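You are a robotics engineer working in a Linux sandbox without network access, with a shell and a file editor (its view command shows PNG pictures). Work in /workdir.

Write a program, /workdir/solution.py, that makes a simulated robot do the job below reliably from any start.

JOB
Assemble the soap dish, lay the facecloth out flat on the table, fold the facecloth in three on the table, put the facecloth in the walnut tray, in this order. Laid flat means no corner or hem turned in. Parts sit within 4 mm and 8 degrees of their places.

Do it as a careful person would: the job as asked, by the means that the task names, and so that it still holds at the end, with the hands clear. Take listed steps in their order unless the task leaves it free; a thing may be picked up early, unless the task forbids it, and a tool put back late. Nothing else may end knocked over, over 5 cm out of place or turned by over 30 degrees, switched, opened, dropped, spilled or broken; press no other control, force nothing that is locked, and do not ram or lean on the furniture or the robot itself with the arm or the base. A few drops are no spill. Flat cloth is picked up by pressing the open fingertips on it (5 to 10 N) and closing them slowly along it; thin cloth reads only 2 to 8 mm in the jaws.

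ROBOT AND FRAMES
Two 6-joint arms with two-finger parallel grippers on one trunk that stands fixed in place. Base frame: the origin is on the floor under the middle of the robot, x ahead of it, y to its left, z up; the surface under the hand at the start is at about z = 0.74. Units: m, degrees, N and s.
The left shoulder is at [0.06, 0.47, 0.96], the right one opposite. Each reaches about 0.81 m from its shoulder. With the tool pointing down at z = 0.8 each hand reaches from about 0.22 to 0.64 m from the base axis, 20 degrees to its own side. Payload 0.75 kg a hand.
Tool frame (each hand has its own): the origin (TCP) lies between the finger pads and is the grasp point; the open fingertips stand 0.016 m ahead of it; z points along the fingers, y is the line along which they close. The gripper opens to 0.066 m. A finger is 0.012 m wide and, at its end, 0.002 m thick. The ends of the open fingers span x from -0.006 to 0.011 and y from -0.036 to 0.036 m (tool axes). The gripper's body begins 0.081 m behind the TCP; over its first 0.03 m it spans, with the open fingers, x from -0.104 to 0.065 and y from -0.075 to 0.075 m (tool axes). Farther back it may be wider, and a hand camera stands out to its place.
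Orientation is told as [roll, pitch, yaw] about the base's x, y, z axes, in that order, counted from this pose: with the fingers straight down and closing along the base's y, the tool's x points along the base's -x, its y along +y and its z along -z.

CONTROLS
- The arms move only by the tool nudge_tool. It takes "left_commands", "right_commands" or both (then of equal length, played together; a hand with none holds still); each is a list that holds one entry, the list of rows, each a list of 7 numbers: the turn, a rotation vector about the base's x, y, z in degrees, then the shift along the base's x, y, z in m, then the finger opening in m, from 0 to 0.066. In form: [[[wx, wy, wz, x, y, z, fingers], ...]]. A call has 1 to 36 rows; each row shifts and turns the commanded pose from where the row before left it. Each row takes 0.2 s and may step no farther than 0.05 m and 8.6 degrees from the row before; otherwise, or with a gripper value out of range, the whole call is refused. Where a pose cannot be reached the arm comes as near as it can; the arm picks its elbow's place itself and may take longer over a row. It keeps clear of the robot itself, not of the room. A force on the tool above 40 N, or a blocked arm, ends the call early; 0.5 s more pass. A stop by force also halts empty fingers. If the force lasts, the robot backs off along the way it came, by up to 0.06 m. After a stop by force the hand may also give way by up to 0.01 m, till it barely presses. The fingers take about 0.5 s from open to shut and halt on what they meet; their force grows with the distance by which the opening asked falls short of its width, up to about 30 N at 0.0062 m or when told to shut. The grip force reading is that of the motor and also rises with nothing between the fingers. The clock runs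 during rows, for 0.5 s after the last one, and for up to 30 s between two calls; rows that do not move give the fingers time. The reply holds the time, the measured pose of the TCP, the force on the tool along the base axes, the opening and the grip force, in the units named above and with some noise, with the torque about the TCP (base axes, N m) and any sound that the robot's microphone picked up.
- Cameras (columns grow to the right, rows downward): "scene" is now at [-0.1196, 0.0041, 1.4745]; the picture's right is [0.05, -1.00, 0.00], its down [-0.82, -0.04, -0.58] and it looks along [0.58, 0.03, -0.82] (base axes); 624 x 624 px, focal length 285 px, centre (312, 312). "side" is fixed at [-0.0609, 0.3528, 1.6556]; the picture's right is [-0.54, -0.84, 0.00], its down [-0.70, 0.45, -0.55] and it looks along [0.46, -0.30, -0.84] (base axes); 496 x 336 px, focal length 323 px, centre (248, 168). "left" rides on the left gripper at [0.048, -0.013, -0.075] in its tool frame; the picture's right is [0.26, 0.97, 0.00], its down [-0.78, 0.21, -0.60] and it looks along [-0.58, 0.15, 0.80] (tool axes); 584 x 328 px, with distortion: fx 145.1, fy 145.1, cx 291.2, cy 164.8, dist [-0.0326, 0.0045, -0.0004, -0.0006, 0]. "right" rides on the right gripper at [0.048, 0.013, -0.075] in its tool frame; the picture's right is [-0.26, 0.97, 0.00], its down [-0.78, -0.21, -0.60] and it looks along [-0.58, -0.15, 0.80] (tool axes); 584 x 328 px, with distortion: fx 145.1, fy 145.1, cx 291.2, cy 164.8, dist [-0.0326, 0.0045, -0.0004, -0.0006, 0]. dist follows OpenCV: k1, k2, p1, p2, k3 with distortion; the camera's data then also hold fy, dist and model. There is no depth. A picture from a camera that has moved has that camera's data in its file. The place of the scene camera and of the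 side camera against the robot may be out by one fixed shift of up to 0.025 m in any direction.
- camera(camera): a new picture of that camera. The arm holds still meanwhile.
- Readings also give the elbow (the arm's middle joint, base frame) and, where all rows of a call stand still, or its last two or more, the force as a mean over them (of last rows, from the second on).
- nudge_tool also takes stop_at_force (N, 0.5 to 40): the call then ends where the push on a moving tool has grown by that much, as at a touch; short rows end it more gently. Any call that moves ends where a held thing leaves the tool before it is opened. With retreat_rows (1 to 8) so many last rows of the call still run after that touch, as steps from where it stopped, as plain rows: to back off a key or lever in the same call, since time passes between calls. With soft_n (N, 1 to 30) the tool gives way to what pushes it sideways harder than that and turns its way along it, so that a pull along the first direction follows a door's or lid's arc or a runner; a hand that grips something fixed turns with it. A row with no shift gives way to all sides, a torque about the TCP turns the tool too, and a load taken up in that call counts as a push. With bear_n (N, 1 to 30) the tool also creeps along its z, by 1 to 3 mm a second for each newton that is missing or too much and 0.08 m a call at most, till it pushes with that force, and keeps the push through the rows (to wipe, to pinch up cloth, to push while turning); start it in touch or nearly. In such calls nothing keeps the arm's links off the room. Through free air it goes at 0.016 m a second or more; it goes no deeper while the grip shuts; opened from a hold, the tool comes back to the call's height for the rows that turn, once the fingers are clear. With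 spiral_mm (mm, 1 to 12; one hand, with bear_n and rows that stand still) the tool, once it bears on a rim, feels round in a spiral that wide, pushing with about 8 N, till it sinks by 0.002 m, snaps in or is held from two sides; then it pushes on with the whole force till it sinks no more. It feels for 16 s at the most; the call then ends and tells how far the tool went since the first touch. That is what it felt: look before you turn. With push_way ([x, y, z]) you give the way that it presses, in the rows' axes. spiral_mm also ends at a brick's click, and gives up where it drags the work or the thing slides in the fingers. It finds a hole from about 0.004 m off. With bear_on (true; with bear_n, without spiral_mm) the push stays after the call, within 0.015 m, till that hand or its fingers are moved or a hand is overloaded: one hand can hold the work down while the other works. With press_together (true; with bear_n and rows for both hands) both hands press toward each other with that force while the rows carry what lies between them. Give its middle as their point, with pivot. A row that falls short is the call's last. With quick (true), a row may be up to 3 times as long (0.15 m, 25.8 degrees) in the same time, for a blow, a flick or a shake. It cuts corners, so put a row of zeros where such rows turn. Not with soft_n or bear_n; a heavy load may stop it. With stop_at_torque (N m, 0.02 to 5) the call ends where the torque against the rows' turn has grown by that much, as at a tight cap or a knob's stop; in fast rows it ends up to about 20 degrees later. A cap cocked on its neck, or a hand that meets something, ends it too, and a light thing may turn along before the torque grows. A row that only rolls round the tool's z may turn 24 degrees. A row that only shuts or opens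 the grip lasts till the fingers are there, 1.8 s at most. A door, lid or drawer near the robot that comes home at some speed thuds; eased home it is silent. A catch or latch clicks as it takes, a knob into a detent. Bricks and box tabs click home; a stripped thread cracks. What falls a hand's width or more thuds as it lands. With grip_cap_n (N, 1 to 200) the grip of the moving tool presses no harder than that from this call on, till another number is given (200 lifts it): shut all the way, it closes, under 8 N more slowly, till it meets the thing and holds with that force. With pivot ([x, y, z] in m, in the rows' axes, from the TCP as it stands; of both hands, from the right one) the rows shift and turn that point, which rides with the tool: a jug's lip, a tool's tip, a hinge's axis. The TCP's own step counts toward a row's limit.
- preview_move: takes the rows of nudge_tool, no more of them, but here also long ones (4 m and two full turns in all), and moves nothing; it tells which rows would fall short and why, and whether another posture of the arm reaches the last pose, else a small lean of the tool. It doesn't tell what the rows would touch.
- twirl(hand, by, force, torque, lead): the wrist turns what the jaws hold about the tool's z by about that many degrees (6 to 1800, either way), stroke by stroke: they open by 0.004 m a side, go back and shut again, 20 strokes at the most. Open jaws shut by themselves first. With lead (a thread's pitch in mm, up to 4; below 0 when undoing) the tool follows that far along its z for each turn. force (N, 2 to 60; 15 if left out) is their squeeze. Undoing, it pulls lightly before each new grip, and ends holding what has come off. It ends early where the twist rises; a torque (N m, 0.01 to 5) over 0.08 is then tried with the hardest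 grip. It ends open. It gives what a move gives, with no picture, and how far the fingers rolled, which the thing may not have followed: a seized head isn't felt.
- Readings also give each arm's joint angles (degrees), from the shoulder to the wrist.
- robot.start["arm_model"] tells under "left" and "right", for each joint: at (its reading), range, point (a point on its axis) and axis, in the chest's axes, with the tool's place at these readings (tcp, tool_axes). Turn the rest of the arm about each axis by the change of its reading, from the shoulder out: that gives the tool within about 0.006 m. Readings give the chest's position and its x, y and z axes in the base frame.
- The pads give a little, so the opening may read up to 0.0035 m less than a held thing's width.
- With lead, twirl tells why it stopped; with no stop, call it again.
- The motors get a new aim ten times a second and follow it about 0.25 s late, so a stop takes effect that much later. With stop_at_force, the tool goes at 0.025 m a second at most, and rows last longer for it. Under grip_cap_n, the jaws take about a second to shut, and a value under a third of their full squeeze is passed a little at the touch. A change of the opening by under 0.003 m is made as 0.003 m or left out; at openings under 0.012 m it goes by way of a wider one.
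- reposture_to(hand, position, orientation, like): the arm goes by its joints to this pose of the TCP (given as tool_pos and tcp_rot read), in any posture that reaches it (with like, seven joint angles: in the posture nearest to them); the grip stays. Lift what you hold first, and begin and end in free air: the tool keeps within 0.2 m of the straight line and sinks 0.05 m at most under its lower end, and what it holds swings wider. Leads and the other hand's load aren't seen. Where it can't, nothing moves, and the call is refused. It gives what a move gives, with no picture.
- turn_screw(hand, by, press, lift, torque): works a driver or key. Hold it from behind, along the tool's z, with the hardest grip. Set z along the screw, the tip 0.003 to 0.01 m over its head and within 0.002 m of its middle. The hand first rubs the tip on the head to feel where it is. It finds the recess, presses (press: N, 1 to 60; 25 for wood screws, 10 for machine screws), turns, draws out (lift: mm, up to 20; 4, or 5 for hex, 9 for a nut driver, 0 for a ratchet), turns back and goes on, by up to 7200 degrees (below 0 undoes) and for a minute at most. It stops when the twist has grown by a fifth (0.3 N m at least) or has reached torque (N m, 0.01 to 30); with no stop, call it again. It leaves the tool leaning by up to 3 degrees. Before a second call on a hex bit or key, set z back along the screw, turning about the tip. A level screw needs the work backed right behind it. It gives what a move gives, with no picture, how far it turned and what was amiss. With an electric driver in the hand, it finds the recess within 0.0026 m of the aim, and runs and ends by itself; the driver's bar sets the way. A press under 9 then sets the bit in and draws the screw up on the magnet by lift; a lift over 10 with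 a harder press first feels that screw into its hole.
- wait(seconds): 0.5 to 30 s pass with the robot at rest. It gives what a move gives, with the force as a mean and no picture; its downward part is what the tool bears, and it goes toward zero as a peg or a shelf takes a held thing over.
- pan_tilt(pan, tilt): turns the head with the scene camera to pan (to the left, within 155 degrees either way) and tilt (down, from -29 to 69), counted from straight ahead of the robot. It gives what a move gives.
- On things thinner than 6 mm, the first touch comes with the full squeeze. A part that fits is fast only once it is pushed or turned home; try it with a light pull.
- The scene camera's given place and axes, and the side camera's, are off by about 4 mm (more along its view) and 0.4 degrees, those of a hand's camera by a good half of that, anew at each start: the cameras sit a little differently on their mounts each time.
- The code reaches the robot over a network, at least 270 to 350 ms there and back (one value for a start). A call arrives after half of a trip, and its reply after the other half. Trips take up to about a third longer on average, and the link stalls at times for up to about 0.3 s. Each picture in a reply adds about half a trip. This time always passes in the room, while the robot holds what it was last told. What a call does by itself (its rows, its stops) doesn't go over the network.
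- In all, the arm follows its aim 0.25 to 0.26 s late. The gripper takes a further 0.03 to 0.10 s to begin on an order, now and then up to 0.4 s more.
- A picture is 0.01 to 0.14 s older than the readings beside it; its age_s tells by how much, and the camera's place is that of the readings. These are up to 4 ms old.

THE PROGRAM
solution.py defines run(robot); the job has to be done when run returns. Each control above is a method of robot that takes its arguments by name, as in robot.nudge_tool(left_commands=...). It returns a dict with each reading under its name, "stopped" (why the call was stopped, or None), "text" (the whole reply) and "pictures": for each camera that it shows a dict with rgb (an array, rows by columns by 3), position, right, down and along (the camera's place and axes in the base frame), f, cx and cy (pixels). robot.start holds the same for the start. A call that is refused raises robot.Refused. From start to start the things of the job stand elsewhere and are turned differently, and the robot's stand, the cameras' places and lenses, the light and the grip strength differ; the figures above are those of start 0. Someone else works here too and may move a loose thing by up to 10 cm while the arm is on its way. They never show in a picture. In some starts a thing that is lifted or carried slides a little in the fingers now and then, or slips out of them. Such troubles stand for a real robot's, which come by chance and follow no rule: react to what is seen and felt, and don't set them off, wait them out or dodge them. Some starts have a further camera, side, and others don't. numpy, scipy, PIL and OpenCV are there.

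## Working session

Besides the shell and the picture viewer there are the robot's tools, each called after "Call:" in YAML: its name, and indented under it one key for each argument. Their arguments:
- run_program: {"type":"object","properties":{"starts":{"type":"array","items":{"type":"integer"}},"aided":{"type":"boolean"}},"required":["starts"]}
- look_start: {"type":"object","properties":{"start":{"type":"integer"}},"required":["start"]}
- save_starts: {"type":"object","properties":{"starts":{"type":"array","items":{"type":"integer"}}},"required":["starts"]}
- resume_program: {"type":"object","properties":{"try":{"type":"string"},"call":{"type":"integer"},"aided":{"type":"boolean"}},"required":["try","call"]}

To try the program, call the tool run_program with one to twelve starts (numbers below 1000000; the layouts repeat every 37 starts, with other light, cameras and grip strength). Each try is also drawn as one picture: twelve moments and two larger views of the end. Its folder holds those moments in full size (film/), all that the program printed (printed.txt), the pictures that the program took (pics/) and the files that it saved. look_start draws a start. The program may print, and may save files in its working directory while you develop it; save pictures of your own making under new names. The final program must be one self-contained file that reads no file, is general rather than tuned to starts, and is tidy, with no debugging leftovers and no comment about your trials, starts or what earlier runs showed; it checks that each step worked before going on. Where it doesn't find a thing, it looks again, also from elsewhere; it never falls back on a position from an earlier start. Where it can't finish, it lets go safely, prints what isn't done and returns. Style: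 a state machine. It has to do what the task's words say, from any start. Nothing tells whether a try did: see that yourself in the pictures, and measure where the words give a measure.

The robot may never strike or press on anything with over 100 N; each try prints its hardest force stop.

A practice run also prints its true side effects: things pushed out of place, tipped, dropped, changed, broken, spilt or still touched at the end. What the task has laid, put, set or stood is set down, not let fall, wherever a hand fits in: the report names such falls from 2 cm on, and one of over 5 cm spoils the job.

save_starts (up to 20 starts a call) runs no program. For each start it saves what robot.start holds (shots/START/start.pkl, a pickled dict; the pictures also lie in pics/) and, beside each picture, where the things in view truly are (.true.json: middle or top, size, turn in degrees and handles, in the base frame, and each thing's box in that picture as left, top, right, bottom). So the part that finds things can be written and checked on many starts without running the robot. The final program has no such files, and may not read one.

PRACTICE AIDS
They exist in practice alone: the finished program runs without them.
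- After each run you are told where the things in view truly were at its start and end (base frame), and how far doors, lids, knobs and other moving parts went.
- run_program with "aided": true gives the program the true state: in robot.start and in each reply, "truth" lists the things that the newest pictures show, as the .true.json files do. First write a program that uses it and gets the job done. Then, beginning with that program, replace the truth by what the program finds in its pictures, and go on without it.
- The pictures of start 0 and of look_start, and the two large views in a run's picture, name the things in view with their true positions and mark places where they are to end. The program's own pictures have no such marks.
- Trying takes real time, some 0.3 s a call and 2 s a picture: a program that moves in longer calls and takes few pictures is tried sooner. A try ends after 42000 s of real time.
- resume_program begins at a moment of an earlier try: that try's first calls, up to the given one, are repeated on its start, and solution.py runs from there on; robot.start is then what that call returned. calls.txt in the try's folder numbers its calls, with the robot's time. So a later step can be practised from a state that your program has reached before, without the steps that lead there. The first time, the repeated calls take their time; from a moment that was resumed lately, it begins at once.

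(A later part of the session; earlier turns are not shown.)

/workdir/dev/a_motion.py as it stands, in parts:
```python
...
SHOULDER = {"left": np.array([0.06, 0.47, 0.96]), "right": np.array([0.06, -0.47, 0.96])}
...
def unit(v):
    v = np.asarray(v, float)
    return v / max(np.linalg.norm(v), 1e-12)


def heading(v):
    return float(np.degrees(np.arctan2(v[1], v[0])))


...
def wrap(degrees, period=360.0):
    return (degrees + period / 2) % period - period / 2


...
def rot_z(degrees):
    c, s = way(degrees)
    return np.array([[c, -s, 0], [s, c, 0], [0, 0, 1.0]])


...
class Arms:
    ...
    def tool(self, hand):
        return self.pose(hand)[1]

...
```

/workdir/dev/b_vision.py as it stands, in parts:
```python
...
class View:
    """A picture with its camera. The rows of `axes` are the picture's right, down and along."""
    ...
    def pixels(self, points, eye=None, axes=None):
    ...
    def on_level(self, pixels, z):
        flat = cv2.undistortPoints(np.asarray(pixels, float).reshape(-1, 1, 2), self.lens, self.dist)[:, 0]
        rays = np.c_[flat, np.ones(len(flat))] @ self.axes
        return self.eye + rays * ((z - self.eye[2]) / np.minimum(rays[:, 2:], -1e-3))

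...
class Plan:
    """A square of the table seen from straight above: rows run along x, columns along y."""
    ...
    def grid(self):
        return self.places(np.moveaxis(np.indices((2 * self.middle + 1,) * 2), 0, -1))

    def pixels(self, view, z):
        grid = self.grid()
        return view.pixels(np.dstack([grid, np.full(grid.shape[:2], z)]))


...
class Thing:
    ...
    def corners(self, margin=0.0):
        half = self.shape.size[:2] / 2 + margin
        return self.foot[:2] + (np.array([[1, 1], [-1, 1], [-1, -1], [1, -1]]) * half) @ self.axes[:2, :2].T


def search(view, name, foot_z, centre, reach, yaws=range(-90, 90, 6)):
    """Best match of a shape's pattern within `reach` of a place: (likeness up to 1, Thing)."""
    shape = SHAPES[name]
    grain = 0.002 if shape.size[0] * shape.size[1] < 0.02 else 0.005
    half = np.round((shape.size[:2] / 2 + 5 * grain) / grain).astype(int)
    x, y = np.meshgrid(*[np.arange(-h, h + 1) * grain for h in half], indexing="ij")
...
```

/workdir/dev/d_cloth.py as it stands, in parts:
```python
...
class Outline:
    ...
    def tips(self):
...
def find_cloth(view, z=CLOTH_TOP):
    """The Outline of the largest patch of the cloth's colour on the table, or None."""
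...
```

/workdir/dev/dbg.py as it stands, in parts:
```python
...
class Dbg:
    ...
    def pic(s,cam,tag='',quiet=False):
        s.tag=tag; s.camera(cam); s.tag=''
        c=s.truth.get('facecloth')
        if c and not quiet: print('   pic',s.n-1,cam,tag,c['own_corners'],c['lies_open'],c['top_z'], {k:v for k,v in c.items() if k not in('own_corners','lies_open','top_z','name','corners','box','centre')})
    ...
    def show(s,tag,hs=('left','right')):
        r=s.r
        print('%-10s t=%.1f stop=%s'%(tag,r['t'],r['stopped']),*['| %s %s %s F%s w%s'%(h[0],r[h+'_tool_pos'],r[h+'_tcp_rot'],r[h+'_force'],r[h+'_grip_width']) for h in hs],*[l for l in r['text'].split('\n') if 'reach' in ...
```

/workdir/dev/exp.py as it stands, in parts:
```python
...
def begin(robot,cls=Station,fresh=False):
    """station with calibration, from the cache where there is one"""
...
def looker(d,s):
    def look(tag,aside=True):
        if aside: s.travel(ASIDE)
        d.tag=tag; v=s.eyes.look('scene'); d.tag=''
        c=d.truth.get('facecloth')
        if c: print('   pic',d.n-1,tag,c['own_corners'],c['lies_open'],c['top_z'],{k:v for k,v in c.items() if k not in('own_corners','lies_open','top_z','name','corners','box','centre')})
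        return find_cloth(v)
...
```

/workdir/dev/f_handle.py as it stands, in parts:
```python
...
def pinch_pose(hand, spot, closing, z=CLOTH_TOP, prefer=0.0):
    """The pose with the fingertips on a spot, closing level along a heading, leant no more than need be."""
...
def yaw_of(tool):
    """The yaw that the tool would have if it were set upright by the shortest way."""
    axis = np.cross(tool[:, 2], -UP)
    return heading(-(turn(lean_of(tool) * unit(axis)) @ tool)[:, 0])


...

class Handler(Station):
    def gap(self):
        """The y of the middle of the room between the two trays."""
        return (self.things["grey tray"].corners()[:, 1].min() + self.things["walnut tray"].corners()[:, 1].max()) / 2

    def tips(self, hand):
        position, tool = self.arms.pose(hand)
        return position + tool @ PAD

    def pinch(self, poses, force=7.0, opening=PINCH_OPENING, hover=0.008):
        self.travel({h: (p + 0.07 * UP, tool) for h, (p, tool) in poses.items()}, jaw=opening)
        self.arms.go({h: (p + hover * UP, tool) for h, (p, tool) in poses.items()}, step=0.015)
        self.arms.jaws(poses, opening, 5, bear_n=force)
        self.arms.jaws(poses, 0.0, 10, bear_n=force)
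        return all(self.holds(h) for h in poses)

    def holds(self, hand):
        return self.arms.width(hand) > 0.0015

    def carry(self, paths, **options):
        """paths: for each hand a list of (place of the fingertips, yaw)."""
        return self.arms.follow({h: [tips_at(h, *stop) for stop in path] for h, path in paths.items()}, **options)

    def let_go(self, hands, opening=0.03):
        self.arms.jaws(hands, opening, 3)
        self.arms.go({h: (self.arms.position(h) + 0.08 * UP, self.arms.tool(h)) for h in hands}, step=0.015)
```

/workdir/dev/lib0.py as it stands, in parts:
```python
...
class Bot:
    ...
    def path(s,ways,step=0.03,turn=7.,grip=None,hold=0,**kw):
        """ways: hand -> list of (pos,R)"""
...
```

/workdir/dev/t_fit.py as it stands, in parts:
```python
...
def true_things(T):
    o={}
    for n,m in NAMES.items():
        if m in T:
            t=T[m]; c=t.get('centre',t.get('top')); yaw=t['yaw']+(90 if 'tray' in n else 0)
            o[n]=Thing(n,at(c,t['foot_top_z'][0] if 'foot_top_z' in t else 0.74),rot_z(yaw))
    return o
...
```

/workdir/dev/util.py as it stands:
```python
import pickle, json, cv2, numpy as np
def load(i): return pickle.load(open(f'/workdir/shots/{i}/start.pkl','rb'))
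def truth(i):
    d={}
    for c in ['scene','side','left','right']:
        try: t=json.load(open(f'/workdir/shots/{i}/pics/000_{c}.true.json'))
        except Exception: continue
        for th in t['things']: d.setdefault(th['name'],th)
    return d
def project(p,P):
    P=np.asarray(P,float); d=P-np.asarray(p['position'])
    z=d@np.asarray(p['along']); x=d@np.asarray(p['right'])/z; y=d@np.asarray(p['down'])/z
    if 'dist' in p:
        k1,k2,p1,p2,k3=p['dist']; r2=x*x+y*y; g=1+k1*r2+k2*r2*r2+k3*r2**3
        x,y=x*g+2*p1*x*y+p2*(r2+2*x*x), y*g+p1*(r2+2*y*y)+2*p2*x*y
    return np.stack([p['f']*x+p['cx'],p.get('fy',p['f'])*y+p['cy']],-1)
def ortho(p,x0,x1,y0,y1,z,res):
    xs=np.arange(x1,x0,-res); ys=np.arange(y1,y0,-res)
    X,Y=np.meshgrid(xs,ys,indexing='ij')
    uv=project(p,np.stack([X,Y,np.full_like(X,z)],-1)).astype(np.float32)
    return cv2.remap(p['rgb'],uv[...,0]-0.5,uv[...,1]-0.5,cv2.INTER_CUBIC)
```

View /workdir/view/s.png

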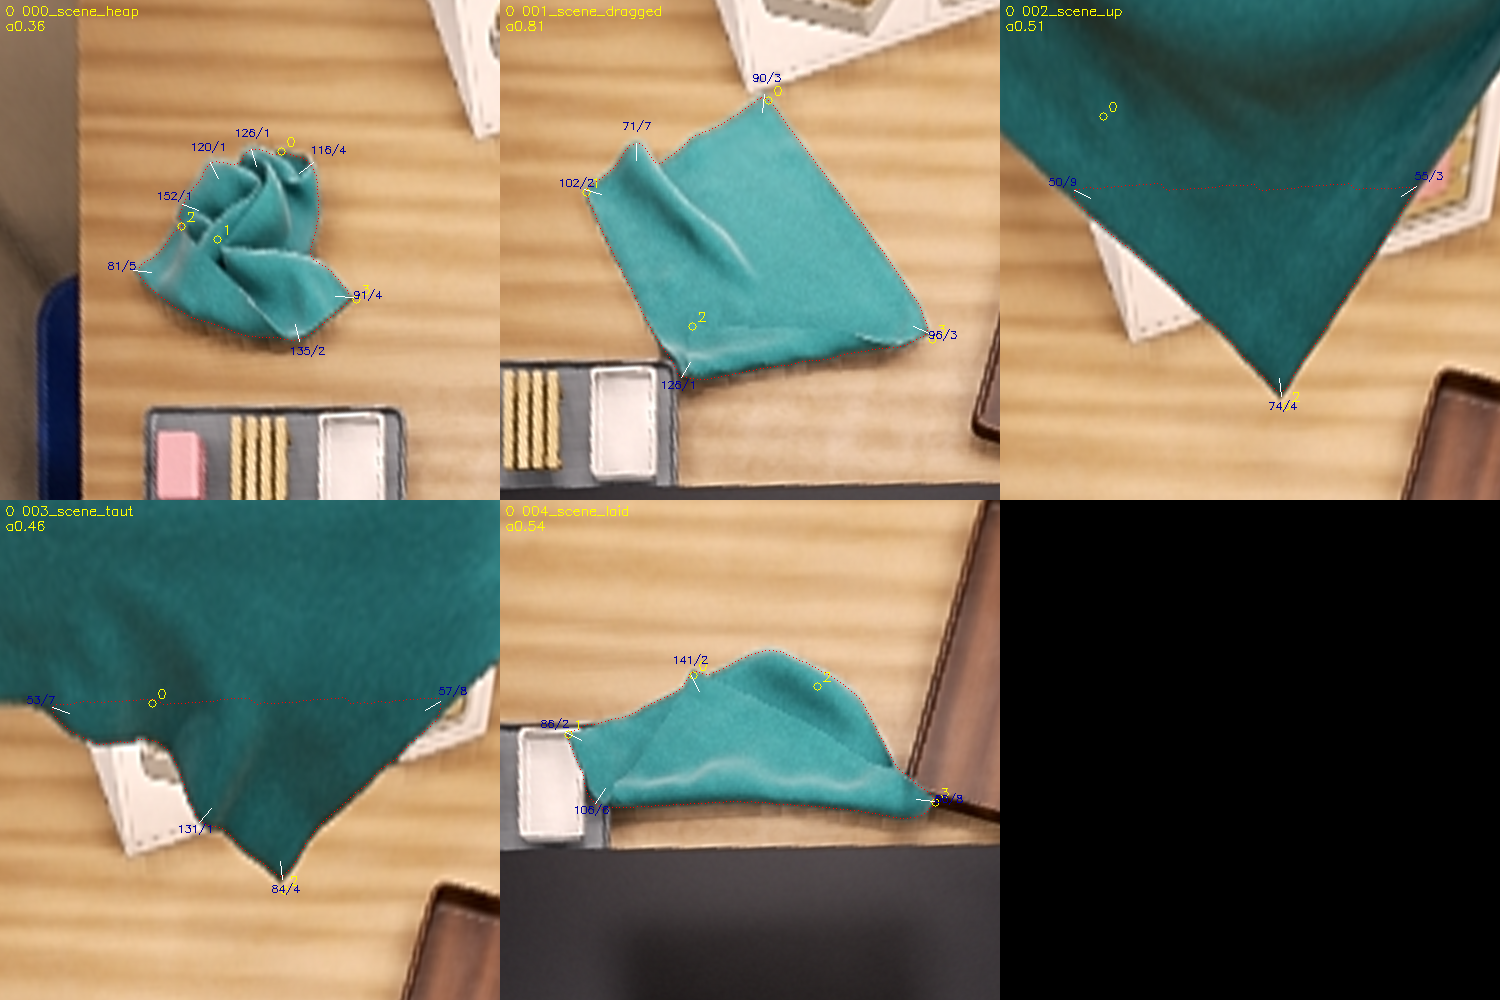

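```bash
cd /workdir; cat > dev/t_heap.py <<'EOF'
import sys; sys.path.insert(0,'/workdir/dev')
from exp import *
from util import truth
from t_fit import true_things
for i in range(37):
    st=load(i); v=View(st['pictures']['scene']); T=truth(i); C=np.array(T['facecloth']['own_corners'])
    o=find_cloth(v); th=true_things(T)
    g=th['grey tray'].corners(); w=th['walnut tray'].corners()
    print(i,'grey x<%.2f y>%.2f wal y<%.2f yaw %d'%(g[:,0].max(),g[:,1].min(),w[:,1].max(),th['walnut tray'].yaw),end=' | ')
    if o is None: print(None); continue
    off=np.median([v.on_level(v.pixels(np.array(T['china soap dish']['centre'])),.755)[0,:2]],0)*0
    for t in o.tips():
        if t.angle<112:
            d=np.linalg.norm(C[:,:2]-t.place,axis=1)
            print('%s%d/%d@%d'%('[c%d]'%d.argmin() if d.min()<0.035 else '',t.angle,t.blunt*1000,wrap(t.inward+180)),end='  ')
    print()
EOF
python3 dev/t_heap.py
```

```text
0 grey x<0.36 y>0.14 wal y<-0.18 yaw -16 | 80/5@85  [c3]91/4@-95  
1 grey x<0.35 y>0.11 wal y<-0.31 yaw 1 | [c0]111/4@9  [c3]91/3@-119  
2 grey x<0.36 y>0.18 wal y<-0.21 yaw -7 | 102/4@94  [c3]89/4@-97  92/1@13  
3 grey x<0.37 y>0.04 wal y<-0.29 yaw -21 | 97/2@-28  [c2]76/2@72  [c3]90/3@-125  [c0]81/2@-7  
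4 grey x<0.39 y>0.17 wal y<-0.26 yaw -1 | 105/4@84  [c3]91/3@-118  
5 grey x<0.38 y>0.05 wal y<-0.31 yaw -5 | 71/8@94  [c3]94/3@-97  
6 grey x<0.40 y>0.04 wal y<-0.30 yaw -14 | [c0]103/3@21  [c3]88/4@-102  
7 grey x<0.40 y>0.13 wal y<-0.26 yaw 1 | 70/5@69  [c3]91/3@-132  
8 grey x<0.35 y>0.09 wal y<-0.28 yaw -2 | 106/3@82  [c3]88/4@-116  
9 grey x<0.39 y>0.14 wal y<-0.21 yaw 4 | [c3]89/3@-125  103/5@-59  
10 grey x<0.40 y>0.19 wal y<-0.23 yaw -10 | 108/4@14  75/6@52  [c3]87/5@-104  111/3@0  
11 grey x<0.37 y>0.18 wal y<-0.26 yaw -7 | 102/5@80  [c3]83/5@-124  
12 grey x<0.38 y>0.18 wal y<-0.25 yaw 8 | 94/6@15  [c3]92/4@-103  
13 grey x<0.37 y>0.05 wal y<-0.32 yaw -1 | 38/11@-8  [c2]66/0@66  [c3]91/3@-127  
14 grey x<0.39 y>0.05 wal y<-0.32 yaw 5 | 85/4@96  [c3]93/3@-81  
15 grey x<0.40 y>0.11 wal y<-0.24 yaw -15 | [c3]94/3@-125  
16 grey x<0.39 y>0.15 wal y<-0.25 yaw 6 | [c2]47/18@24  [c3]89/4@-114  
17 grey x<0.39 y>0.11 wal y<-0.24 yaw -21 | [c2]92/3@94  [c3]91/2@-115  
18 grey x<0.35 y>-0.01 wal y<-0.42 yaw 1 | 105/2@72  63/5@13  [c2]82/2@88  [c3]89/3@-118  [c0]67/7@-7  
19 grey x<0.39 y>0.18 wal y<-0.24 yaw -12 | [c3]72/7@-120  [c0]81/4@-17  
20 grey x<0.35 y>0.08 wal y<-0.31 yaw 6 | [c3]91/3@-117  
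21 grey x<0.40 y>0.16 wal y<-0.25 yaw -2 | [c3]92/3@-116  
22 grey x<0.37 y>0.17 wal y<-0.24 yaw -18 | [c2]100/5@75  [c3]92/4@-107  104/5@-24  
23 grey x<0.40 y>0.14 wal y<-0.20 yaw -23 | 108/4@101  [c2]52/2@69  [c3]91/3@-129  
24 grey x<0.37 y>0.14 wal y<-0.24 yaw 12 | 100/4@81  [c3]95/3@-103  [c0]106/5@-7  
25 grey x<0.37 y>0.08 wal y<-0.31 yaw 4 | [c2]87/8@32  [c3]92/3@-99  95/2@-14  
26 grey x<0.38 y>0.14 wal y<-0.25 yaw 14 | 96/3@88  [c3]92/3@-85  [c0]100/2@-5  
27 grey x<0.34 y>0.12 wal y<-0.26 yaw -24 | [c3]86/3@-152  111/4@-65  63/10@-10  
28 grey x<0.36 y>0.17 wal y<-0.26 yaw 1 | 71/6@65  [c3]83/4@-98  
29 grey x<0.39 y>0.18 wal y<-0.24 yaw -9 | 106/2@85  [c3]90/2@-117  
30 grey x<0.39 y>0.17 wal y<-0.22 yaw -20 | [c2]68/1@79  [c3]83/4@-135  
31 grey x<0.40 y>0.17 wal y<-0.28 yaw 1 | 106/4@25  82/6@75  [c3]93/4@-98  111/4@18  
32 grey x<0.39 y>0.09 wal y<-0.30 yaw 10 | [c2]106/4@89  [c3]89/4@-90  [c0]75/3@-7  
33 grey x<0.39 y>0.06 wal y<-0.33 yaw -2 | 46/14@-6  [c2]92/3@86  [c3]92/3@-128  
34 grey x<0.38 y>0.18 wal y<-0.25 yaw 8 | 95/0@47  45/8@-1  73/5@72  [c3]93/3@-99  
35 grey x<0.37 y>0.15 wal y<-0.22 yaw -7 | [c3]92/3@-126  
36 grey x<0.39 y>0.07 wal y<-0.30 yaw 8 | 72/8@10  105/5@105  [c2]61/14@34  [c3]91/4@-107  104/3@-24  
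```

```bash
cd /workdir; python3 - <<'EOF'
s=open('dev/b_vision.py').read()
s=s.replace('''        return self.foot[:2] + (np.array([[1, 1], [-1, 1], [-1, -1], [1, -1]]) * half) @ self.axes[:2, :2].T
''','''        return self.foot[:2] + (np.array([[1, 1], [-1, 1], [-1, -1], [1, -1]]) * half) @ self.axes[:2, :2].T

    def distance(self, places):
        """How far places on the table lie outside its footprint."""
        own = np.abs((np.asarray(places)[..., :2] - self.foot[:2]) @ self.axes[:2, :2])
        beyond = own - self.shape.size[:2] / 2 + self.shape.corner
        return np.linalg.norm(np.maximum(beyond, 0), axis=-1) + np.minimum(beyond.max(-1), 0) - self.shape.corner
''')
open('dev/b_vision.py','w').write(s)
EOF
cat > dev/t_place.py <<'EOF'
import sys; sys.path.insert(0,'/workdir/dev')
from exp import *
from util import truth
from t_fit import true_things
sq=np.array([[-1,1],[1,1],[1,-1],[-1,-1]])*0.15  # near-left, far-left, far-right, near-right
rim=np.vstack([np.linspace(sq[i],sq[(i+1)%4],15,endpoint=False) for i in range(4)])
for i in range(37):
    th=true_things(truth(i)); out=[]
    for want in (0.015,0.025,0.035):
      best=(9,)
      for psi in range(-40,41,2):
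        X,Y=np.meshgrid(np.arange(.38,.52,.004),np.arange(-.3,.15,.004)); C=np.stack([X,Y],-1).reshape(-1,1,2)
        P=C+rim@rot_z(psi)[:2,:2].T
        cl=np.minimum(th['grey tray'].distance(P),th['walnut tray'].distance(P)).min(1)
        K=P[:,::15]
        r=np.maximum(np.linalg.norm(K[:,:2]-SHOULDER['left'][:2],axis=2).max(1),np.linalg.norm(K[:,2:]-SHOULDER['right'][:2],axis=2).max(1))
        r=np.where((cl>want)&(K[...,0].min(1)>0.24)&(K[...,0].max(1)<0.66),r,9)
        k=r.argmin()
        if r[k]<best[0]: best=(r[k],*C[k,0],psi,K[k,:,0].max())
      out.append('r%.3f (%.2f %.2f) %3d xmax %.2f'%best if len(best)>1 else '      none                  ')
    print(i,' | '.join(out))
EOF
python3 dev/t_place.py
```

```text
0 r0.644 (0.46 -0.02)   4 xmax 0.62 |       none                   |       none                  
1 r0.597 (0.41 -0.05)   8 xmax 0.58 | r0.598 (0.41 -0.06)   8 xmax 0.58 | r0.601 (0.42 -0.07)  10 xmax 0.59
2 r0.579 (0.39 0.00)   0 xmax 0.54 | r0.579 (0.39 0.00)   0 xmax 0.54 | r0.583 (0.40 -0.01)   2 xmax 0.55
3 r0.613 (0.43 -0.10)  16 xmax 0.61 | r0.633 (0.45 -0.11)  16 xmax 0.64 |       none                  
4 r0.579 (0.39 0.00)   0 xmax 0.54 | r0.583 (0.40 -0.01)   2 xmax 0.55 | r0.584 (0.40 -0.02)   2 xmax 0.55
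5 r0.612 (0.42 -0.10)  14 xmax 0.61 | r0.620 (0.43 -0.11)  14 xmax 0.61 | r0.715 (0.49 -0.12)   4 xmax 0.65
6 r0.613 (0.43 -0.11)  16 xmax 0.61 | r0.631 (0.45 -0.11)  16 xmax 0.63 |       none                  
7 r0.592 (0.40 -0.03)   4 xmax 0.56 | r0.595 (0.41 -0.04)   6 xmax 0.57 | r0.597 (0.41 -0.05)   8 xmax 0.58
8 r0.600 (0.41 -0.06)   8 xmax 0.58 | r0.601 (0.42 -0.07)  10 xmax 0.59 | r0.622 (0.44 -0.07)  10 xmax 0.61
9 r0.588 (0.40 -0.02)   2 xmax 0.55 | r0.590 (0.40 -0.03)   4 xmax 0.56 | r0.594 (0.41 -0.04)   6 xmax 0.57
10 r0.579 (0.39 0.00)   0 xmax 0.54 | r0.579 (0.39 0.00)   0 xmax 0.54 | r0.579 (0.39 0.00)   0 xmax 0.54
11 r0.579 (0.39 0.00)   0 xmax 0.54 | r0.579 (0.39 0.00)   0 xmax 0.54 | r0.581 (0.39 -0.00)   0 xmax 0.54
12 r0.579 (0.39 0.00)   0 xmax 0.54 | r0.579 (0.39 0.00)   0 xmax 0.54 | r0.581 (0.39 -0.00)   0 xmax 0.54
13 r0.608 (0.42 -0.09)  14 xmax 0.61 | r0.613 (0.43 -0.10)  16 xmax 0.61 | r0.630 (0.44 -0.11)  14 xmax 0.62
14 r0.612 (0.42 -0.10)  14 xmax 0.61 | r0.613 (0.43 -0.11)  16 xmax 0.61 | r0.617 (0.43 -0.12)  18 xmax 0.62
15 r0.597 (0.41 -0.05)   8 xmax 0.58 | r0.641 (0.46 -0.06)   8 xmax 0.63 |       none                  
16 r0.584 (0.40 -0.02)   2 xmax 0.55 | r0.588 (0.40 -0.02)   2 xmax 0.55 | r0.592 (0.40 -0.03)   4 xmax 0.56
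17 r0.597 (0.41 -0.05)   8 xmax 0.58 | r0.598 (0.41 -0.06)   8 xmax 0.58 | r0.646 (0.47 -0.06)   8 xmax 0.64
18 r0.620 (0.44 -0.13)  20 xmax 0.63 | r0.621 (0.44 -0.14)  22 xmax 0.63 | r0.624 (0.44 -0.15)  22 xmax 0.63
19 r0.579 (0.39 0.00)   0 xmax 0.54 | r0.579 (0.39 0.00)   0 xmax 0.54 | r0.581 (0.39 -0.00)   0 xmax 0.54
20 r0.604 (0.42 -0.08)  12 xmax 0.60 | r0.606 (0.42 -0.08)  12 xmax 0.60 | r0.608 (0.42 -0.09)  14 xmax 0.61
21 r0.579 (0.39 0.00)   0 xmax 0.54 | r0.583 (0.40 -0.01)   2 xmax 0.55 | r0.584 (0.40 -0.02)   2 xmax 0.55
22 r0.579 (0.39 0.00)   0 xmax 0.54 | r0.583 (0.40 -0.01)   2 xmax 0.55 | r0.584 (0.40 -0.02)   2 xmax 0.55
23 r0.590 (0.40 -0.03)   4 xmax 0.56 | r0.642 (0.46 -0.03)   4 xmax 0.62 |       none                  
24 r0.588 (0.40 -0.02)   2 xmax 0.55 | r0.592 (0.40 -0.03)   4 xmax 0.56 | r0.592 (0.41 -0.04)   6 xmax 0.57
25 r0.604 (0.42 -0.08)  12 xmax 0.60 | r0.608 (0.42 -0.09)  14 xmax 0.61 | r0.608 (0.42 -0.09)  14 xmax 0.61
26 r0.588 (0.40 -0.02)   2 xmax 0.55 | r0.592 (0.40 -0.03)   4 xmax 0.56 | r0.592 (0.41 -0.04)   6 xmax 0.57
27 r0.592 (0.40 -0.03)   4 xmax 0.56 | r0.592 (0.41 -0.04)   6 xmax 0.57 | r0.597 (0.41 -0.05)   8 xmax 0.58
28 r0.579 (0.39 0.00)   0 xmax 0.54 | r0.583 (0.40 -0.01)   2 xmax 0.55 | r0.584 (0.40 -0.02)   2 xmax 0.55
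29 r0.579 (0.39 0.00)   0 xmax 0.54 | r0.579 (0.39 0.00)   0 xmax 0.54 | r0.579 (0.39 0.00)   0 xmax 0.54
30 r0.579 (0.39 0.00)   0 xmax 0.54 | r0.583 (0.40 -0.01)   2 xmax 0.55 | r0.584 (0.40 -0.02)   2 xmax 0.55
31 r0.579 (0.39 0.00)   0 xmax 0.54 | r0.579 (0.39 0.00)   0 xmax 0.54 | r0.583 (0.40 -0.01)   2 xmax 0.55
32 r0.603 (0.42 -0.07)  10 xmax 0.59 | r0.604 (0.42 -0.08)  12 xmax 0.60 | r0.608 (0.42 -0.09)  14 xmax 0.61
33 r0.608 (0.42 -0.09)  14 xmax 0.61 | r0.613 (0.43 -0.10)  16 xmax 0.61 | r0.619 (0.44 -0.11)  16 xmax 0.62
34 r0.579 (0.39 0.00)   0 xmax 0.54 | r0.579 (0.39 0.00)   0 xmax 0.54 | r0.579 (0.39 0.00)   0 xmax 0.54
35 r0.586 (0.40 -0.02)   2 xmax 0.55 | r0.590 (0.40 -0.03)   4 xmax 0.56 | r0.602 (0.39 -0.04)   0 xmax 0.54
36 r0.606 (0.42 -0.08)  12 xmax 0.60 | r0.608 (0.42 -0.09)  14 xmax 0.61 | r0.612 (0.42 -0.10)  14 xmax 0.61
```

```bash
cd /workdir; python3 - <<'EOF'
s=open('dev/f_handle.py').read()
s=s.replace('''class Handler(Station):
''','''SQUARE = np.array([[-1, 1], [1, 1], [1, -1], [-1, -1]]) * SIDE / 2      # near left, far left, far right, near right


class Handler(Station):
    def room(self, places):
        """How far places on the table are from the nearest tray."""
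        return np.minimum(*(self.things[name].distance(places) for name in TRAYS))

    def choose_place(self):
        """The corners of a free square of the table whose sides the hands reach best."""
        rim = np.vstack([np.linspace(SQUARE[i - 1], SQUARE[i], 15, endpoint=False) for i in (1, 2, 3, 0)])
        centres = Plan((0.44, -0.06), 0.16, 0.004).grid().reshape(-1, 1, 2)
        shoulders = np.array([SHOULDER[h][:2] for h in ("left", "left", "right", "right")])
        best = (np.inf, None)
        for yaw in range(-20, 41, 2):
            places = centres + rim @ rot_z(yaw)[:2, :2].T
            corners = places[:, ::15]
            room = self.room(places).min(1)
            cost = np.linalg.norm(corners - shoulders, axis=2).max(1) - 2 * np.minimum(room, 0.035) - 6 * np.minimum(room, 0.015)
            cost += 10 * np.maximum(0.25 - corners[..., 0].min(1), 0) + 3 * np.maximum(corners[..., 0].max(1) - 0.61, 0)
            if cost.min() < best[0]:
                best = (cost.min(), corners[cost.argmin()])
        return best[1]

''')
open('dev/f_handle.py','w').write(s)
EOF
cat > solution.py <<'EOF'
import sys; sys.path.insert(0,'/workdir/dev')
from exp import *
from f_handle import *
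def run(robot):
    d,s=begin(robot,Handler); a=s.arms; look=looker(d,s)
    o=look('heap'); K=s.choose_place(); print('place',K.round(3).tolist(),s.room(K))
    def lead(o,toward): return min(o.tips(),key=lambda t:abs(t.angle-90)+0.3*abs(wrap(t.inward+180-toward)))
    def drag(h,A,path):
        s.pinch({h:pinch_pose(h,A.place+0.02*way(A.inward),A.inward)})
        yaw=yaw_of(a.tool(h)); p=s.tips(h)[:2]; stops=[(at(p,0.765),yaw)]; last=p
        for q in path:
            stops.append((at(q,0.765),yaw+wrap(heading(q-last)-A.inward-180))); last=q
        s.carry({h:stops+[(at(last,0.748),stops[-1][1])]}); d.show('dragged',[h])
        s.let_go([h])
    A=lead(o,-110); end=K[3]+0.03*unit(K[1]-K[3]); via=np.array([0.5,K[:,1].mean()+0.06])
    pts=[q for q in np.linspace(via,end,20) if np.linalg.norm(q-SHOULDER['left'][:2])<0.69] 
    drag('left',A,[via,pts[-1]] if len(pts)>1 else [via]); o=look('drag1')
    if np.linalg.norm(pts[-1]-end)>0.03:
        drag('right',lead(o,-125),[end]); o=look('drag2')
EOF
```

```text
(no output)
```

Call:
run_program:
  starts: [0,1,3,4,5,11]
  aided: true

```text
start 0: the program ran to its end; ended at 37 s after 11 calls; force stops 0; side effects: none; picture: runs/016_start0/film.png
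truly, at the start (base frame, m): china soap dish middle [0.283, 0.198, 0.755], turned -1.0 degrees; bamboo soap rack middle [0.284, 0.298, 0.756], turned -1.0 degrees; pink rose soap middle [0.285, 0.386, 0.758], turned -1.0 degrees; facecloth middle [0.536, 0.316, 0.757], its own corners [[0.64, 0.279, 0.753], [0.553, 0.354, 0.742], [0.555, 0.388, 0.756], [0.485, 0.198, 0.743]], 35% lying open; table top [0.588, -0.128, 0.74], turned 90.0 degrees; walnut tray top [0.416, -0.32, 0.746], turned 74.0 degrees; grey soap tray middle [0.284, 0.286, 0.746], turned -91.0 degrees; walnut tray middle [0.416, -0.32, 0.753], turned -106.0 degrees
truly, at the end (base frame, m): china soap dish middle [0.283, 0.198, 0.755], turned -1.0 degrees; bamboo soap rack middle [0.284, 0.298, 0.756], turned -1.0 degrees; pink rose soap middle [0.285, 0.386, 0.758], turned -1.0 degrees; facecloth middle [0.399, -0.023, 0.745], its own corners [[0.575, -0.108, 0.743], [0.52, 0.152, 0.743], [0.349, 0.066, 0.751], [0.264, -0.179, 0.751]], 85% lying open; table top [0.588, -0.128, 0.74], turned 90.0 degrees; walnut tray top [0.416, -0.32, 0.746], turned 74.0 degrees
   pic 0 heap [[0.64, 0.279, 0.753], [0.553, 0.354, 0.742], [0.555, 0.388, 0.756], [0.485, 0.198, 0.743]] 0.35 0.79 {}
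place [[0.25, 0.126], [0.55, 0.126], [0.55, -0.174], [0.25, -0.174]] [0.016 0.192 0.077 0.038]
dragged    t=25.9 stop=None | l [0.2757, -0.1556, 0.7786] [-10.7, -28.3, -51.4] F[5.8, -15.4, -2.4] w0.0043
   pic 1 drag1 [[0.575, -0.108, 0.743], [0.52, 0.152, 0.743], [0.349, 0.066, 0.751], [0.264, -0.179, 0.751]] 0.85 0.765 {}

start 1: the program ran to its end; ended at 102 s after 34 calls; force stops 0; side effects: none; picture: runs/016_start1/film.png
truly, at the start (base frame, m): china soap dish middle [0.271, 0.165, 0.755], turned 0.0 degrees; bamboo soap rack middle [0.271, 0.265, 0.756], turned 0.0 degrees; pink rose soap middle [0.27, 0.353, 0.758], turned 0.0 degrees; facecloth middle [0.524, 0.217, 0.757], its own corners [[0.64, 0.216, 0.746], [0.529, 0.264, 0.743], [0.527, 0.277, 0.759], [0.442, 0.08, 0.743]], 35% lying open; table top [0.588, -0.178, 0.74], turned 90.0 degrees; walnut tray top [0.386, -0.408, 0.746], turned 92.0 degrees; grey soap tray middle [0.271, 0.253, 0.746], turned -90.0 degrees
truly, at the end (base frame, m): china soap dish middle [0.271, 0.165, 0.755], turned 0.0 degrees; bamboo soap rack middle [0.271, 0.265, 0.756], turned 0.0 degrees; pink rose soap middle [0.27, 0.353, 0.758], turned 0.0 degrees; facecloth middle [0.432, -0.056, 0.743], its own corners [[0.621, -0.137, 0.743], [0.548, 0.125, 0.743], [0.245, 0.027, 0.744], [0.314, -0.234, 0.747]], 98% lying open; table top [0.588, -0.178, 0.74], turned 90.0 degrees; walnut tray top [0.386, -0.408, 0.746], turned 92.0 degrees; walnut tray middle [0.386, -0.408, 0.753], turned -88.0 degrees
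met {'scene': 4.6, 'left': 6.7, 'right': 3.3} ['soap', 'dish', 'rack', 'grey tray', 'walnut tray']
   pic 8 heap [[0.64, 0.216, 0.746], [0.529, 0.264, 0.743], [0.527, 0.277, 0.759], [0.442, 0.08, 0.743]] 0.35 0.792 {}
place [[0.25, 0.054], [0.546, 0.106], [0.598, -0.19], [0.302, -0.242]] [0.053 0.205 0.136 0.077]
dragged    t=65.9 stop=None | l [0.4026, -0.1259, 0.7713] [-21.0, -43.0, -30.5] F[3.6, -6.6, 4.0] w0.0046
   pic 9 drag1 [[0.684, -0.012, 0.743], [0.565, 0.227, 0.743], [0.284, 0.068, 0.744], [0.401, -0.167, 0.744]] 0.97 0.756 {}
dragged    t=92.4 stop=None | r [0.3278, -0.2171, 0.7805] [1.2, 1.6, -55.5] F[1.1, 0.2, 3.9] w0.0046
   pic 10 drag2 [[0.621, -0.137, 0.743], [0.548, 0.125, 0.743], [0.245, 0.027, 0.744], [0.314, -0.234, 0.747]] 0.98 0.751 {}

start 3: the program ran to its end; ended at 120 s after 37 calls; force stops 0; side effects: none; picture: runs/016_start3/film.png
truly, at the start (base frame, m): china soap dish middle [0.289, 0.099, 0.755], turned 3.0 degrees; bamboo soap rack middle [0.283, 0.199, 0.756], turned 3.0 degrees; pink rose soap middle [0.278, 0.287, 0.758], turned 3.0 degrees; facecloth middle [0.533, 0.24, 0.757], its own corners [[0.652, 0.215, 0.747], [0.547, 0.288, 0.743], [0.497, 0.37, 0.764], [0.451, 0.122, 0.743]], 38% lying open; table top [0.588, -0.229, 0.74], turned 90.0 degrees; walnut tray top [0.397, -0.441, 0.746], turned 69.0 degrees; grey soap tray middle [0.284, 0.187, 0.746], turned -87.0 degrees
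truly, at the end (base frame, m): china soap dish middle [0.289, 0.099, 0.755], turned 3.0 degrees; bamboo soap rack middle [0.283, 0.199, 0.756], turned 3.0 degrees; pink rose soap middle [0.278, 0.287, 0.758], turned 3.0 degrees; facecloth middle [0.444, -0.108, 0.747], its own corners [[0.619, -0.16, 0.743], [0.593, 0.02, 0.743], [0.279, -0.012, 0.745], [0.32, -0.283, 0.743]], 84% lying open; table top [0.588, -0.229, 0.74], turned 90.0 degrees; walnut tray top [0.397, -0.441, 0.746], turned 69.0 degrees; walnut tray middle [0.397, -0.441, 0.753], turned -111.0 degrees
met {'scene': 4.9, 'left': 7.9, 'right': 4.2} ['soap', 'dish', 'rack', 'grey tray', 'walnut tray']
   pic 8 heap [[0.652, 0.215, 0.747], [0.547, 0.288, 0.743], [0.497, 0.37, 0.764], [0.451, 0.122, 0.743]] 0.38 0.79 {}
place [[0.25, 0.004], [0.544, 0.066], [0.606, -0.228], [0.312, -0.29]] [0.034 0.175 0.178 0.017]
dragged    t=68.6 stop=None | l [0.4579, -0.0835, 0.7652] [-19.7, -59.1, -32.8] F[2.2, -4.4, 3.2] w0.0041
   pic 9 drag1 [[0.67, 0.152, 0.743], [0.631, 0.258, 0.743], [0.364, 0.139, 0.745], [0.491, -0.103, 0.743]] 0.7 0.782 {}
dragged    t=107.0 stop=None | r [0.3392, -0.2575, 0.8007] [2.7, -1.1, -47.3] F[3.6, 1.9, 5.4] w0.0041
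   pic 10 drag2 [[0.619, -0.16, 0.743], [0.593, 0.02, 0.743], [0.279, -0.012, 0.745], [0.32, -0.283, 0.743]] 0.84 0.773 {}

start 4: the program ran to its end; ended at 75 s after 25 calls; force stops 0; side effects: none; picture: runs/016_start4/film.png
truly, at the start (base frame, m): china soap dish middle [0.298, 0.232, 0.755], turned -4.0 degrees; bamboo soap rack middle [0.305, 0.331, 0.756], turned -4.0 degrees; pink rose soap middle [0.311, 0.419, 0.758], turned -4.0 degrees; facecloth middle [0.539, 0.309, 0.757], its own corners [[0.655, 0.307, 0.746], [0.544, 0.357, 0.743], [0.537, 0.38, 0.762], [0.458, 0.172, 0.744]], 36% lying open; table top [0.588, -0.129, 0.74], turned 90.0 degrees; walnut tray top [0.412, -0.357, 0.746], turned 89.0 degrees; grey soap tray middle [0.304, 0.319, 0.746], turned -94.0 degrees; walnut tray middle [0.412, -0.357, 0.753], turned -91.0 degrees
truly, at the end (base frame, m): china soap dish middle [0.298, 0.232, 0.755], turned -4.0 degrees; bamboo soap rack middle [0.305, 0.331, 0.756], turned -4.0 degrees; pink rose soap middle [0.311, 0.419, 0.758], turned -4.0 degrees; facecloth middle [0.402, -0.005, 0.743], its own corners [[0.586, -0.096, 0.743], [0.528, 0.169, 0.744], [0.221, 0.087, 0.744], [0.274, -0.173, 0.744]], 97% lying open; table top [0.588, -0.129, 0.74], turned 90.0 degrees; walnut tray top [0.412, -0.357, 0.746], turned 89.0 degrees
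met {'scene': 5.0, 'left': 8.1, 'right': 4.8} ['soap', 'dish', 'rack', 'grey tray', 'walnut tray']
   pic 8 heap [[0.655, 0.307, 0.746], [0.544, 0.357, 0.743], [0.537, 0.38, 0.762], [0.458, 0.172, 0.744]] 0.36 0.792 {}
place [[0.253, 0.129], [0.553, 0.139], [0.563, -0.161], [0.263, -0.171]] [0.045 0.181 0.112 0.095]
dragged    t=63.4 stop=None | l [0.2815, -0.1423, 0.7604] [-4.8, -27.2, -52.6] F[2.4, -4.7, 4.2] w0.0044
   pic 9 drag1 [[0.586, -0.096, 0.743], [0.528, 0.169, 0.744], [0.221, 0.087, 0.744], [0.274, -0.173, 0.744]] 0.97 0.751 {}

start 5: the program ran to its end; ended at 100 s after 34 calls; force stops 0; side effects: none; picture: runs/016_start5/film.png
truly, at the start (base frame, m): china soap dish middle [0.304, 0.111, 0.755], turned 2.0 degrees; bamboo soap rack middle [0.3, 0.211, 0.756], turned 2.0 degrees; pink rose soap middle [0.297, 0.299, 0.758], turned 2.0 degrees; facecloth middle [0.521, 0.145, 0.757], its own corners [[0.62, 0.116, 0.771], [0.537, 0.179, 0.742], [0.547, 0.207, 0.762], [0.458, 0.026, 0.743]], 34% lying open; table top [0.588, -0.229, 0.74], turned 90.0 degrees; walnut tray top [0.384, -0.415, 0.746], turned 85.0 degrees; grey soap tray middle [0.3, 0.199, 0.746], turned -88.0 degrees; walnut tray middle [0.384, -0.415, 0.753], turned -95.0 degrees
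truly, at the end (base frame, m): china soap dish middle [0.304, 0.111, 0.755], turned 2.0 degrees; bamboo soap rack middle [0.3, 0.211, 0.756], turned 2.0 degrees; pink rose soap middle [0.297, 0.299, 0.758], turned 2.0 degrees; facecloth middle [0.43, -0.108, 0.745], its own corners [[0.617, -0.178, 0.743], [0.529, 0.079, 0.743], [0.381, -0.028, 0.751], [0.311, -0.285, 0.746]], 86% lying open; table top [0.588, -0.229, 0.74], turned 90.0 degrees; walnut tray top [0.384, -0.415, 0.746], turned 85.0 degrees; walnut tray middle [0.384, -0.415, 0.753], turned -95.0 degrees
met {'scene': 4.8, 'left': 8.0, 'right': 5.1} ['soap', 'dish', 'rack', 'grey tray', 'walnut tray']
   pic 8 heap [[0.62, 0.116, 0.771], [0.537, 0.179, 0.742], [0.547, 0.207, 0.762], [0.458, 0.026, 0.743]] 0.34 0.789 {}
place [[0.25, 0.004], [0.544, 0.066], [0.606, -0.228], [0.312, -0.29]] [0.046 0.161 0.123 0.024]
dragged    t=64.0 stop=None | l [0.471, -0.074, 0.7642] [-17.2, -49.1, -32.9] F[8.7, -4.7, -8.4] w0.0049 left hand out of reach, approached as far as the arm can: row 22 (row 22: the arm can't take that pose from this posture; short by 0.019 m and 1.0 degrees)
   pic 9 drag1 [[0.621, 0.115, 0.771], [0.537, 0.179, 0.743], [0.477, 0.139, 0.749], [0.487, -0.112, 0.743]] 0.47 0.787 {}
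dragged    t=90.3 stop=None | r [0.335, -0.262, 0.7832] [1.5, -2.0, -42.0] F[2.4, 1.3, 4.0] w0.0041
   pic 10 drag2 [[0.617, -0.178, 0.743], [0.529, 0.079, 0.743], [0.381, -0.028, 0.751], [0.311, -0.285, 0.746]] 0.86 0.765 {}

start 11: the program ran to its end; ended at 73 s after 25 calls; force stops 0; side effects: none; picture: runs/016_start11/film.png
truly, at the start (base frame, m): china soap dish middle [0.293, 0.243, 0.755], turned 2.0 degrees; bamboo soap rack middle [0.333, 0.325, 0.754], turned -2.0 degrees; pink rose soap middle [0.285, 0.431, 0.758], turned 2.0 degrees; facecloth middle [0.588, 0.295, 0.757], its own corners [[0.707, 0.278, 0.743], [0.597, 0.341, 0.743], [0.595, 0.371, 0.762], [0.503, 0.163, 0.743]], 36% lying open; table top [0.588, -0.128, 0.74], turned 90.0 degrees; walnut tray top [0.435, -0.373, 0.746], turned 83.0 degrees; grey soap tray middle [0.289, 0.331, 0.746], turned -88.0 degrees; walnut tray middle [0.435, -0.373, 0.753], turned -97.0 degrees
truly, at the end (base frame, m): china soap dish middle [0.293, 0.243, 0.755], turned 2.0 degrees; bamboo soap rack middle [0.333, 0.325, 0.754], turned -2.0 degrees; pink rose soap middle [0.285, 0.431, 0.758], turned 2.0 degrees; facecloth middle [0.415, 0.0, 0.743], its own corners [[0.586, -0.107, 0.743], [0.561, 0.159, 0.743], [0.245, 0.113, 0.744], [0.268, -0.155, 0.743]], 97% lying open; table top [0.588, -0.128, 0.74], turned 90.0 degrees; walnut tray top [0.435, -0.373, 0.746], turned 83.0 degrees
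met {'scene': 3.8, 'left': 5.8, 'right': 3.3} ['soap', 'dish', 'rack', 'grey tray', 'walnut tray']
   pic 8 heap [[0.707, 0.278, 0.743], [0.597, 0.341, 0.743], [0.595, 0.371, 0.762], [0.503, 0.163, 0.743]] 0.36 0.794 {}
place [[0.25, 0.15], [0.55, 0.15], [0.55, -0.15], [0.25, -0.15]] [0.034 0.186 0.142 0.119]
dragged    t=61.6 stop=None | l [0.2835, -0.1284, 0.778] [-3.2, -20.0, -53.2] F[4.9, -12.3, 0.1] w0.0037
   pic 9 drag1 [[0.586, -0.107, 0.743], [0.561, 0.159, 0.743], [0.245, 0.113, 0.744], [0.268, -0.155, 0.743]] 0.97 0.752 {}
```

```bash
cd /workdir; python3 dev/t_out.py last '*drag?' 4 0.27
```

```text
12
```

View /workdir/view/s.png

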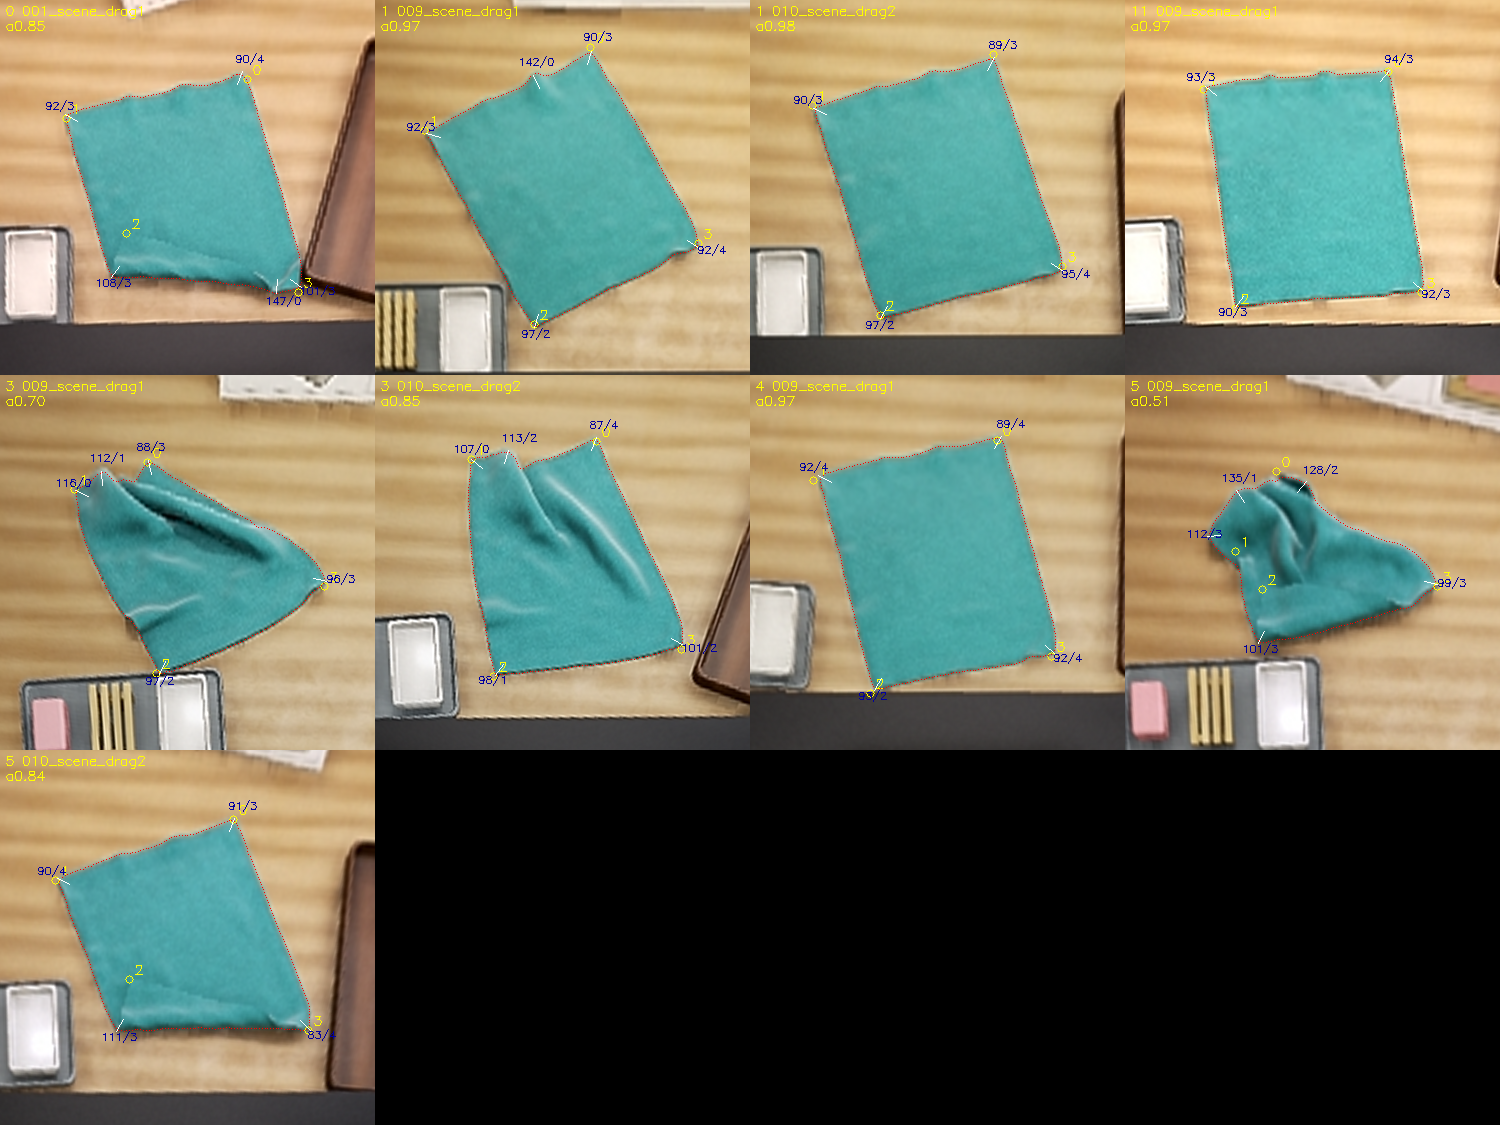

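```bash
cd /workdir; cat runs/016_start11/calls.txt | tail -4; cat > solution.py <<'EOF'
import sys; sys.path.insert(0,'/workdir/dev')
from exp import *
from f_handle import *
def run(robot):
    d,s=begin(robot,Handler); a=s.arms; look=looker(d,s)
    o=look('flat'); K=s.choose_place()
    C=np.array([min(o.tips(),key=lambda t:np.linalg.norm(t.place-k)).place for k in K]); print(C)
    def fold(frm,to,share,tag):
        # frm,to: per hand corner
        across=unit(frm['left']-frm['right']); inward={'left':-across,'right':across}
        u={h:unit(to[h]-frm[h]) for h in HANDS}; L={h:np.linalg.norm(to[h]-frm[h]) for h in HANDS}
        spot={h:frm[h]+0.014*u[h]+0.014*inward[h] for h in HANDS}
        s.pinch({h:pinch_pose(h,spot[h],heading(u[h]+inward[h])) for h in HANDS}); d.show('pinched')
        yaw={h:yaw_of(a.tool(h)) for h in HANDS}
        d.pic('left',tag+'pinch')
        s.carry({h:[(at(spot[h]+u[h]*f*(share*L[h]-0.028),z),yaw[h]) for f,z in ((0.1,0.775),(0.5,0.82),(0.85,0.785),(1.0,0.758))] for h in HANDS},step=0.02); d.show('over')
        d.pic('left',tag+'over'); d.pic('right',tag+'over')
        s.let_go(HANDS); d.pic('left',tag+'free'); d.pic('right',tag+'free'); return look(tag)
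    fold({'left':C[0],'right':C[3]},{'left':C[1],'right':C[2]},2/3,'f1')
    fold({'left':C[1],'right':C[2]},{'left':C[0],'right':C[3]},2/3,'f2')
EOF
```

```text
22 64.0 s nudge_tool
23 66.1 s nudge_tool
24 72.8 s nudge_tool
25 73.1 s camera
```

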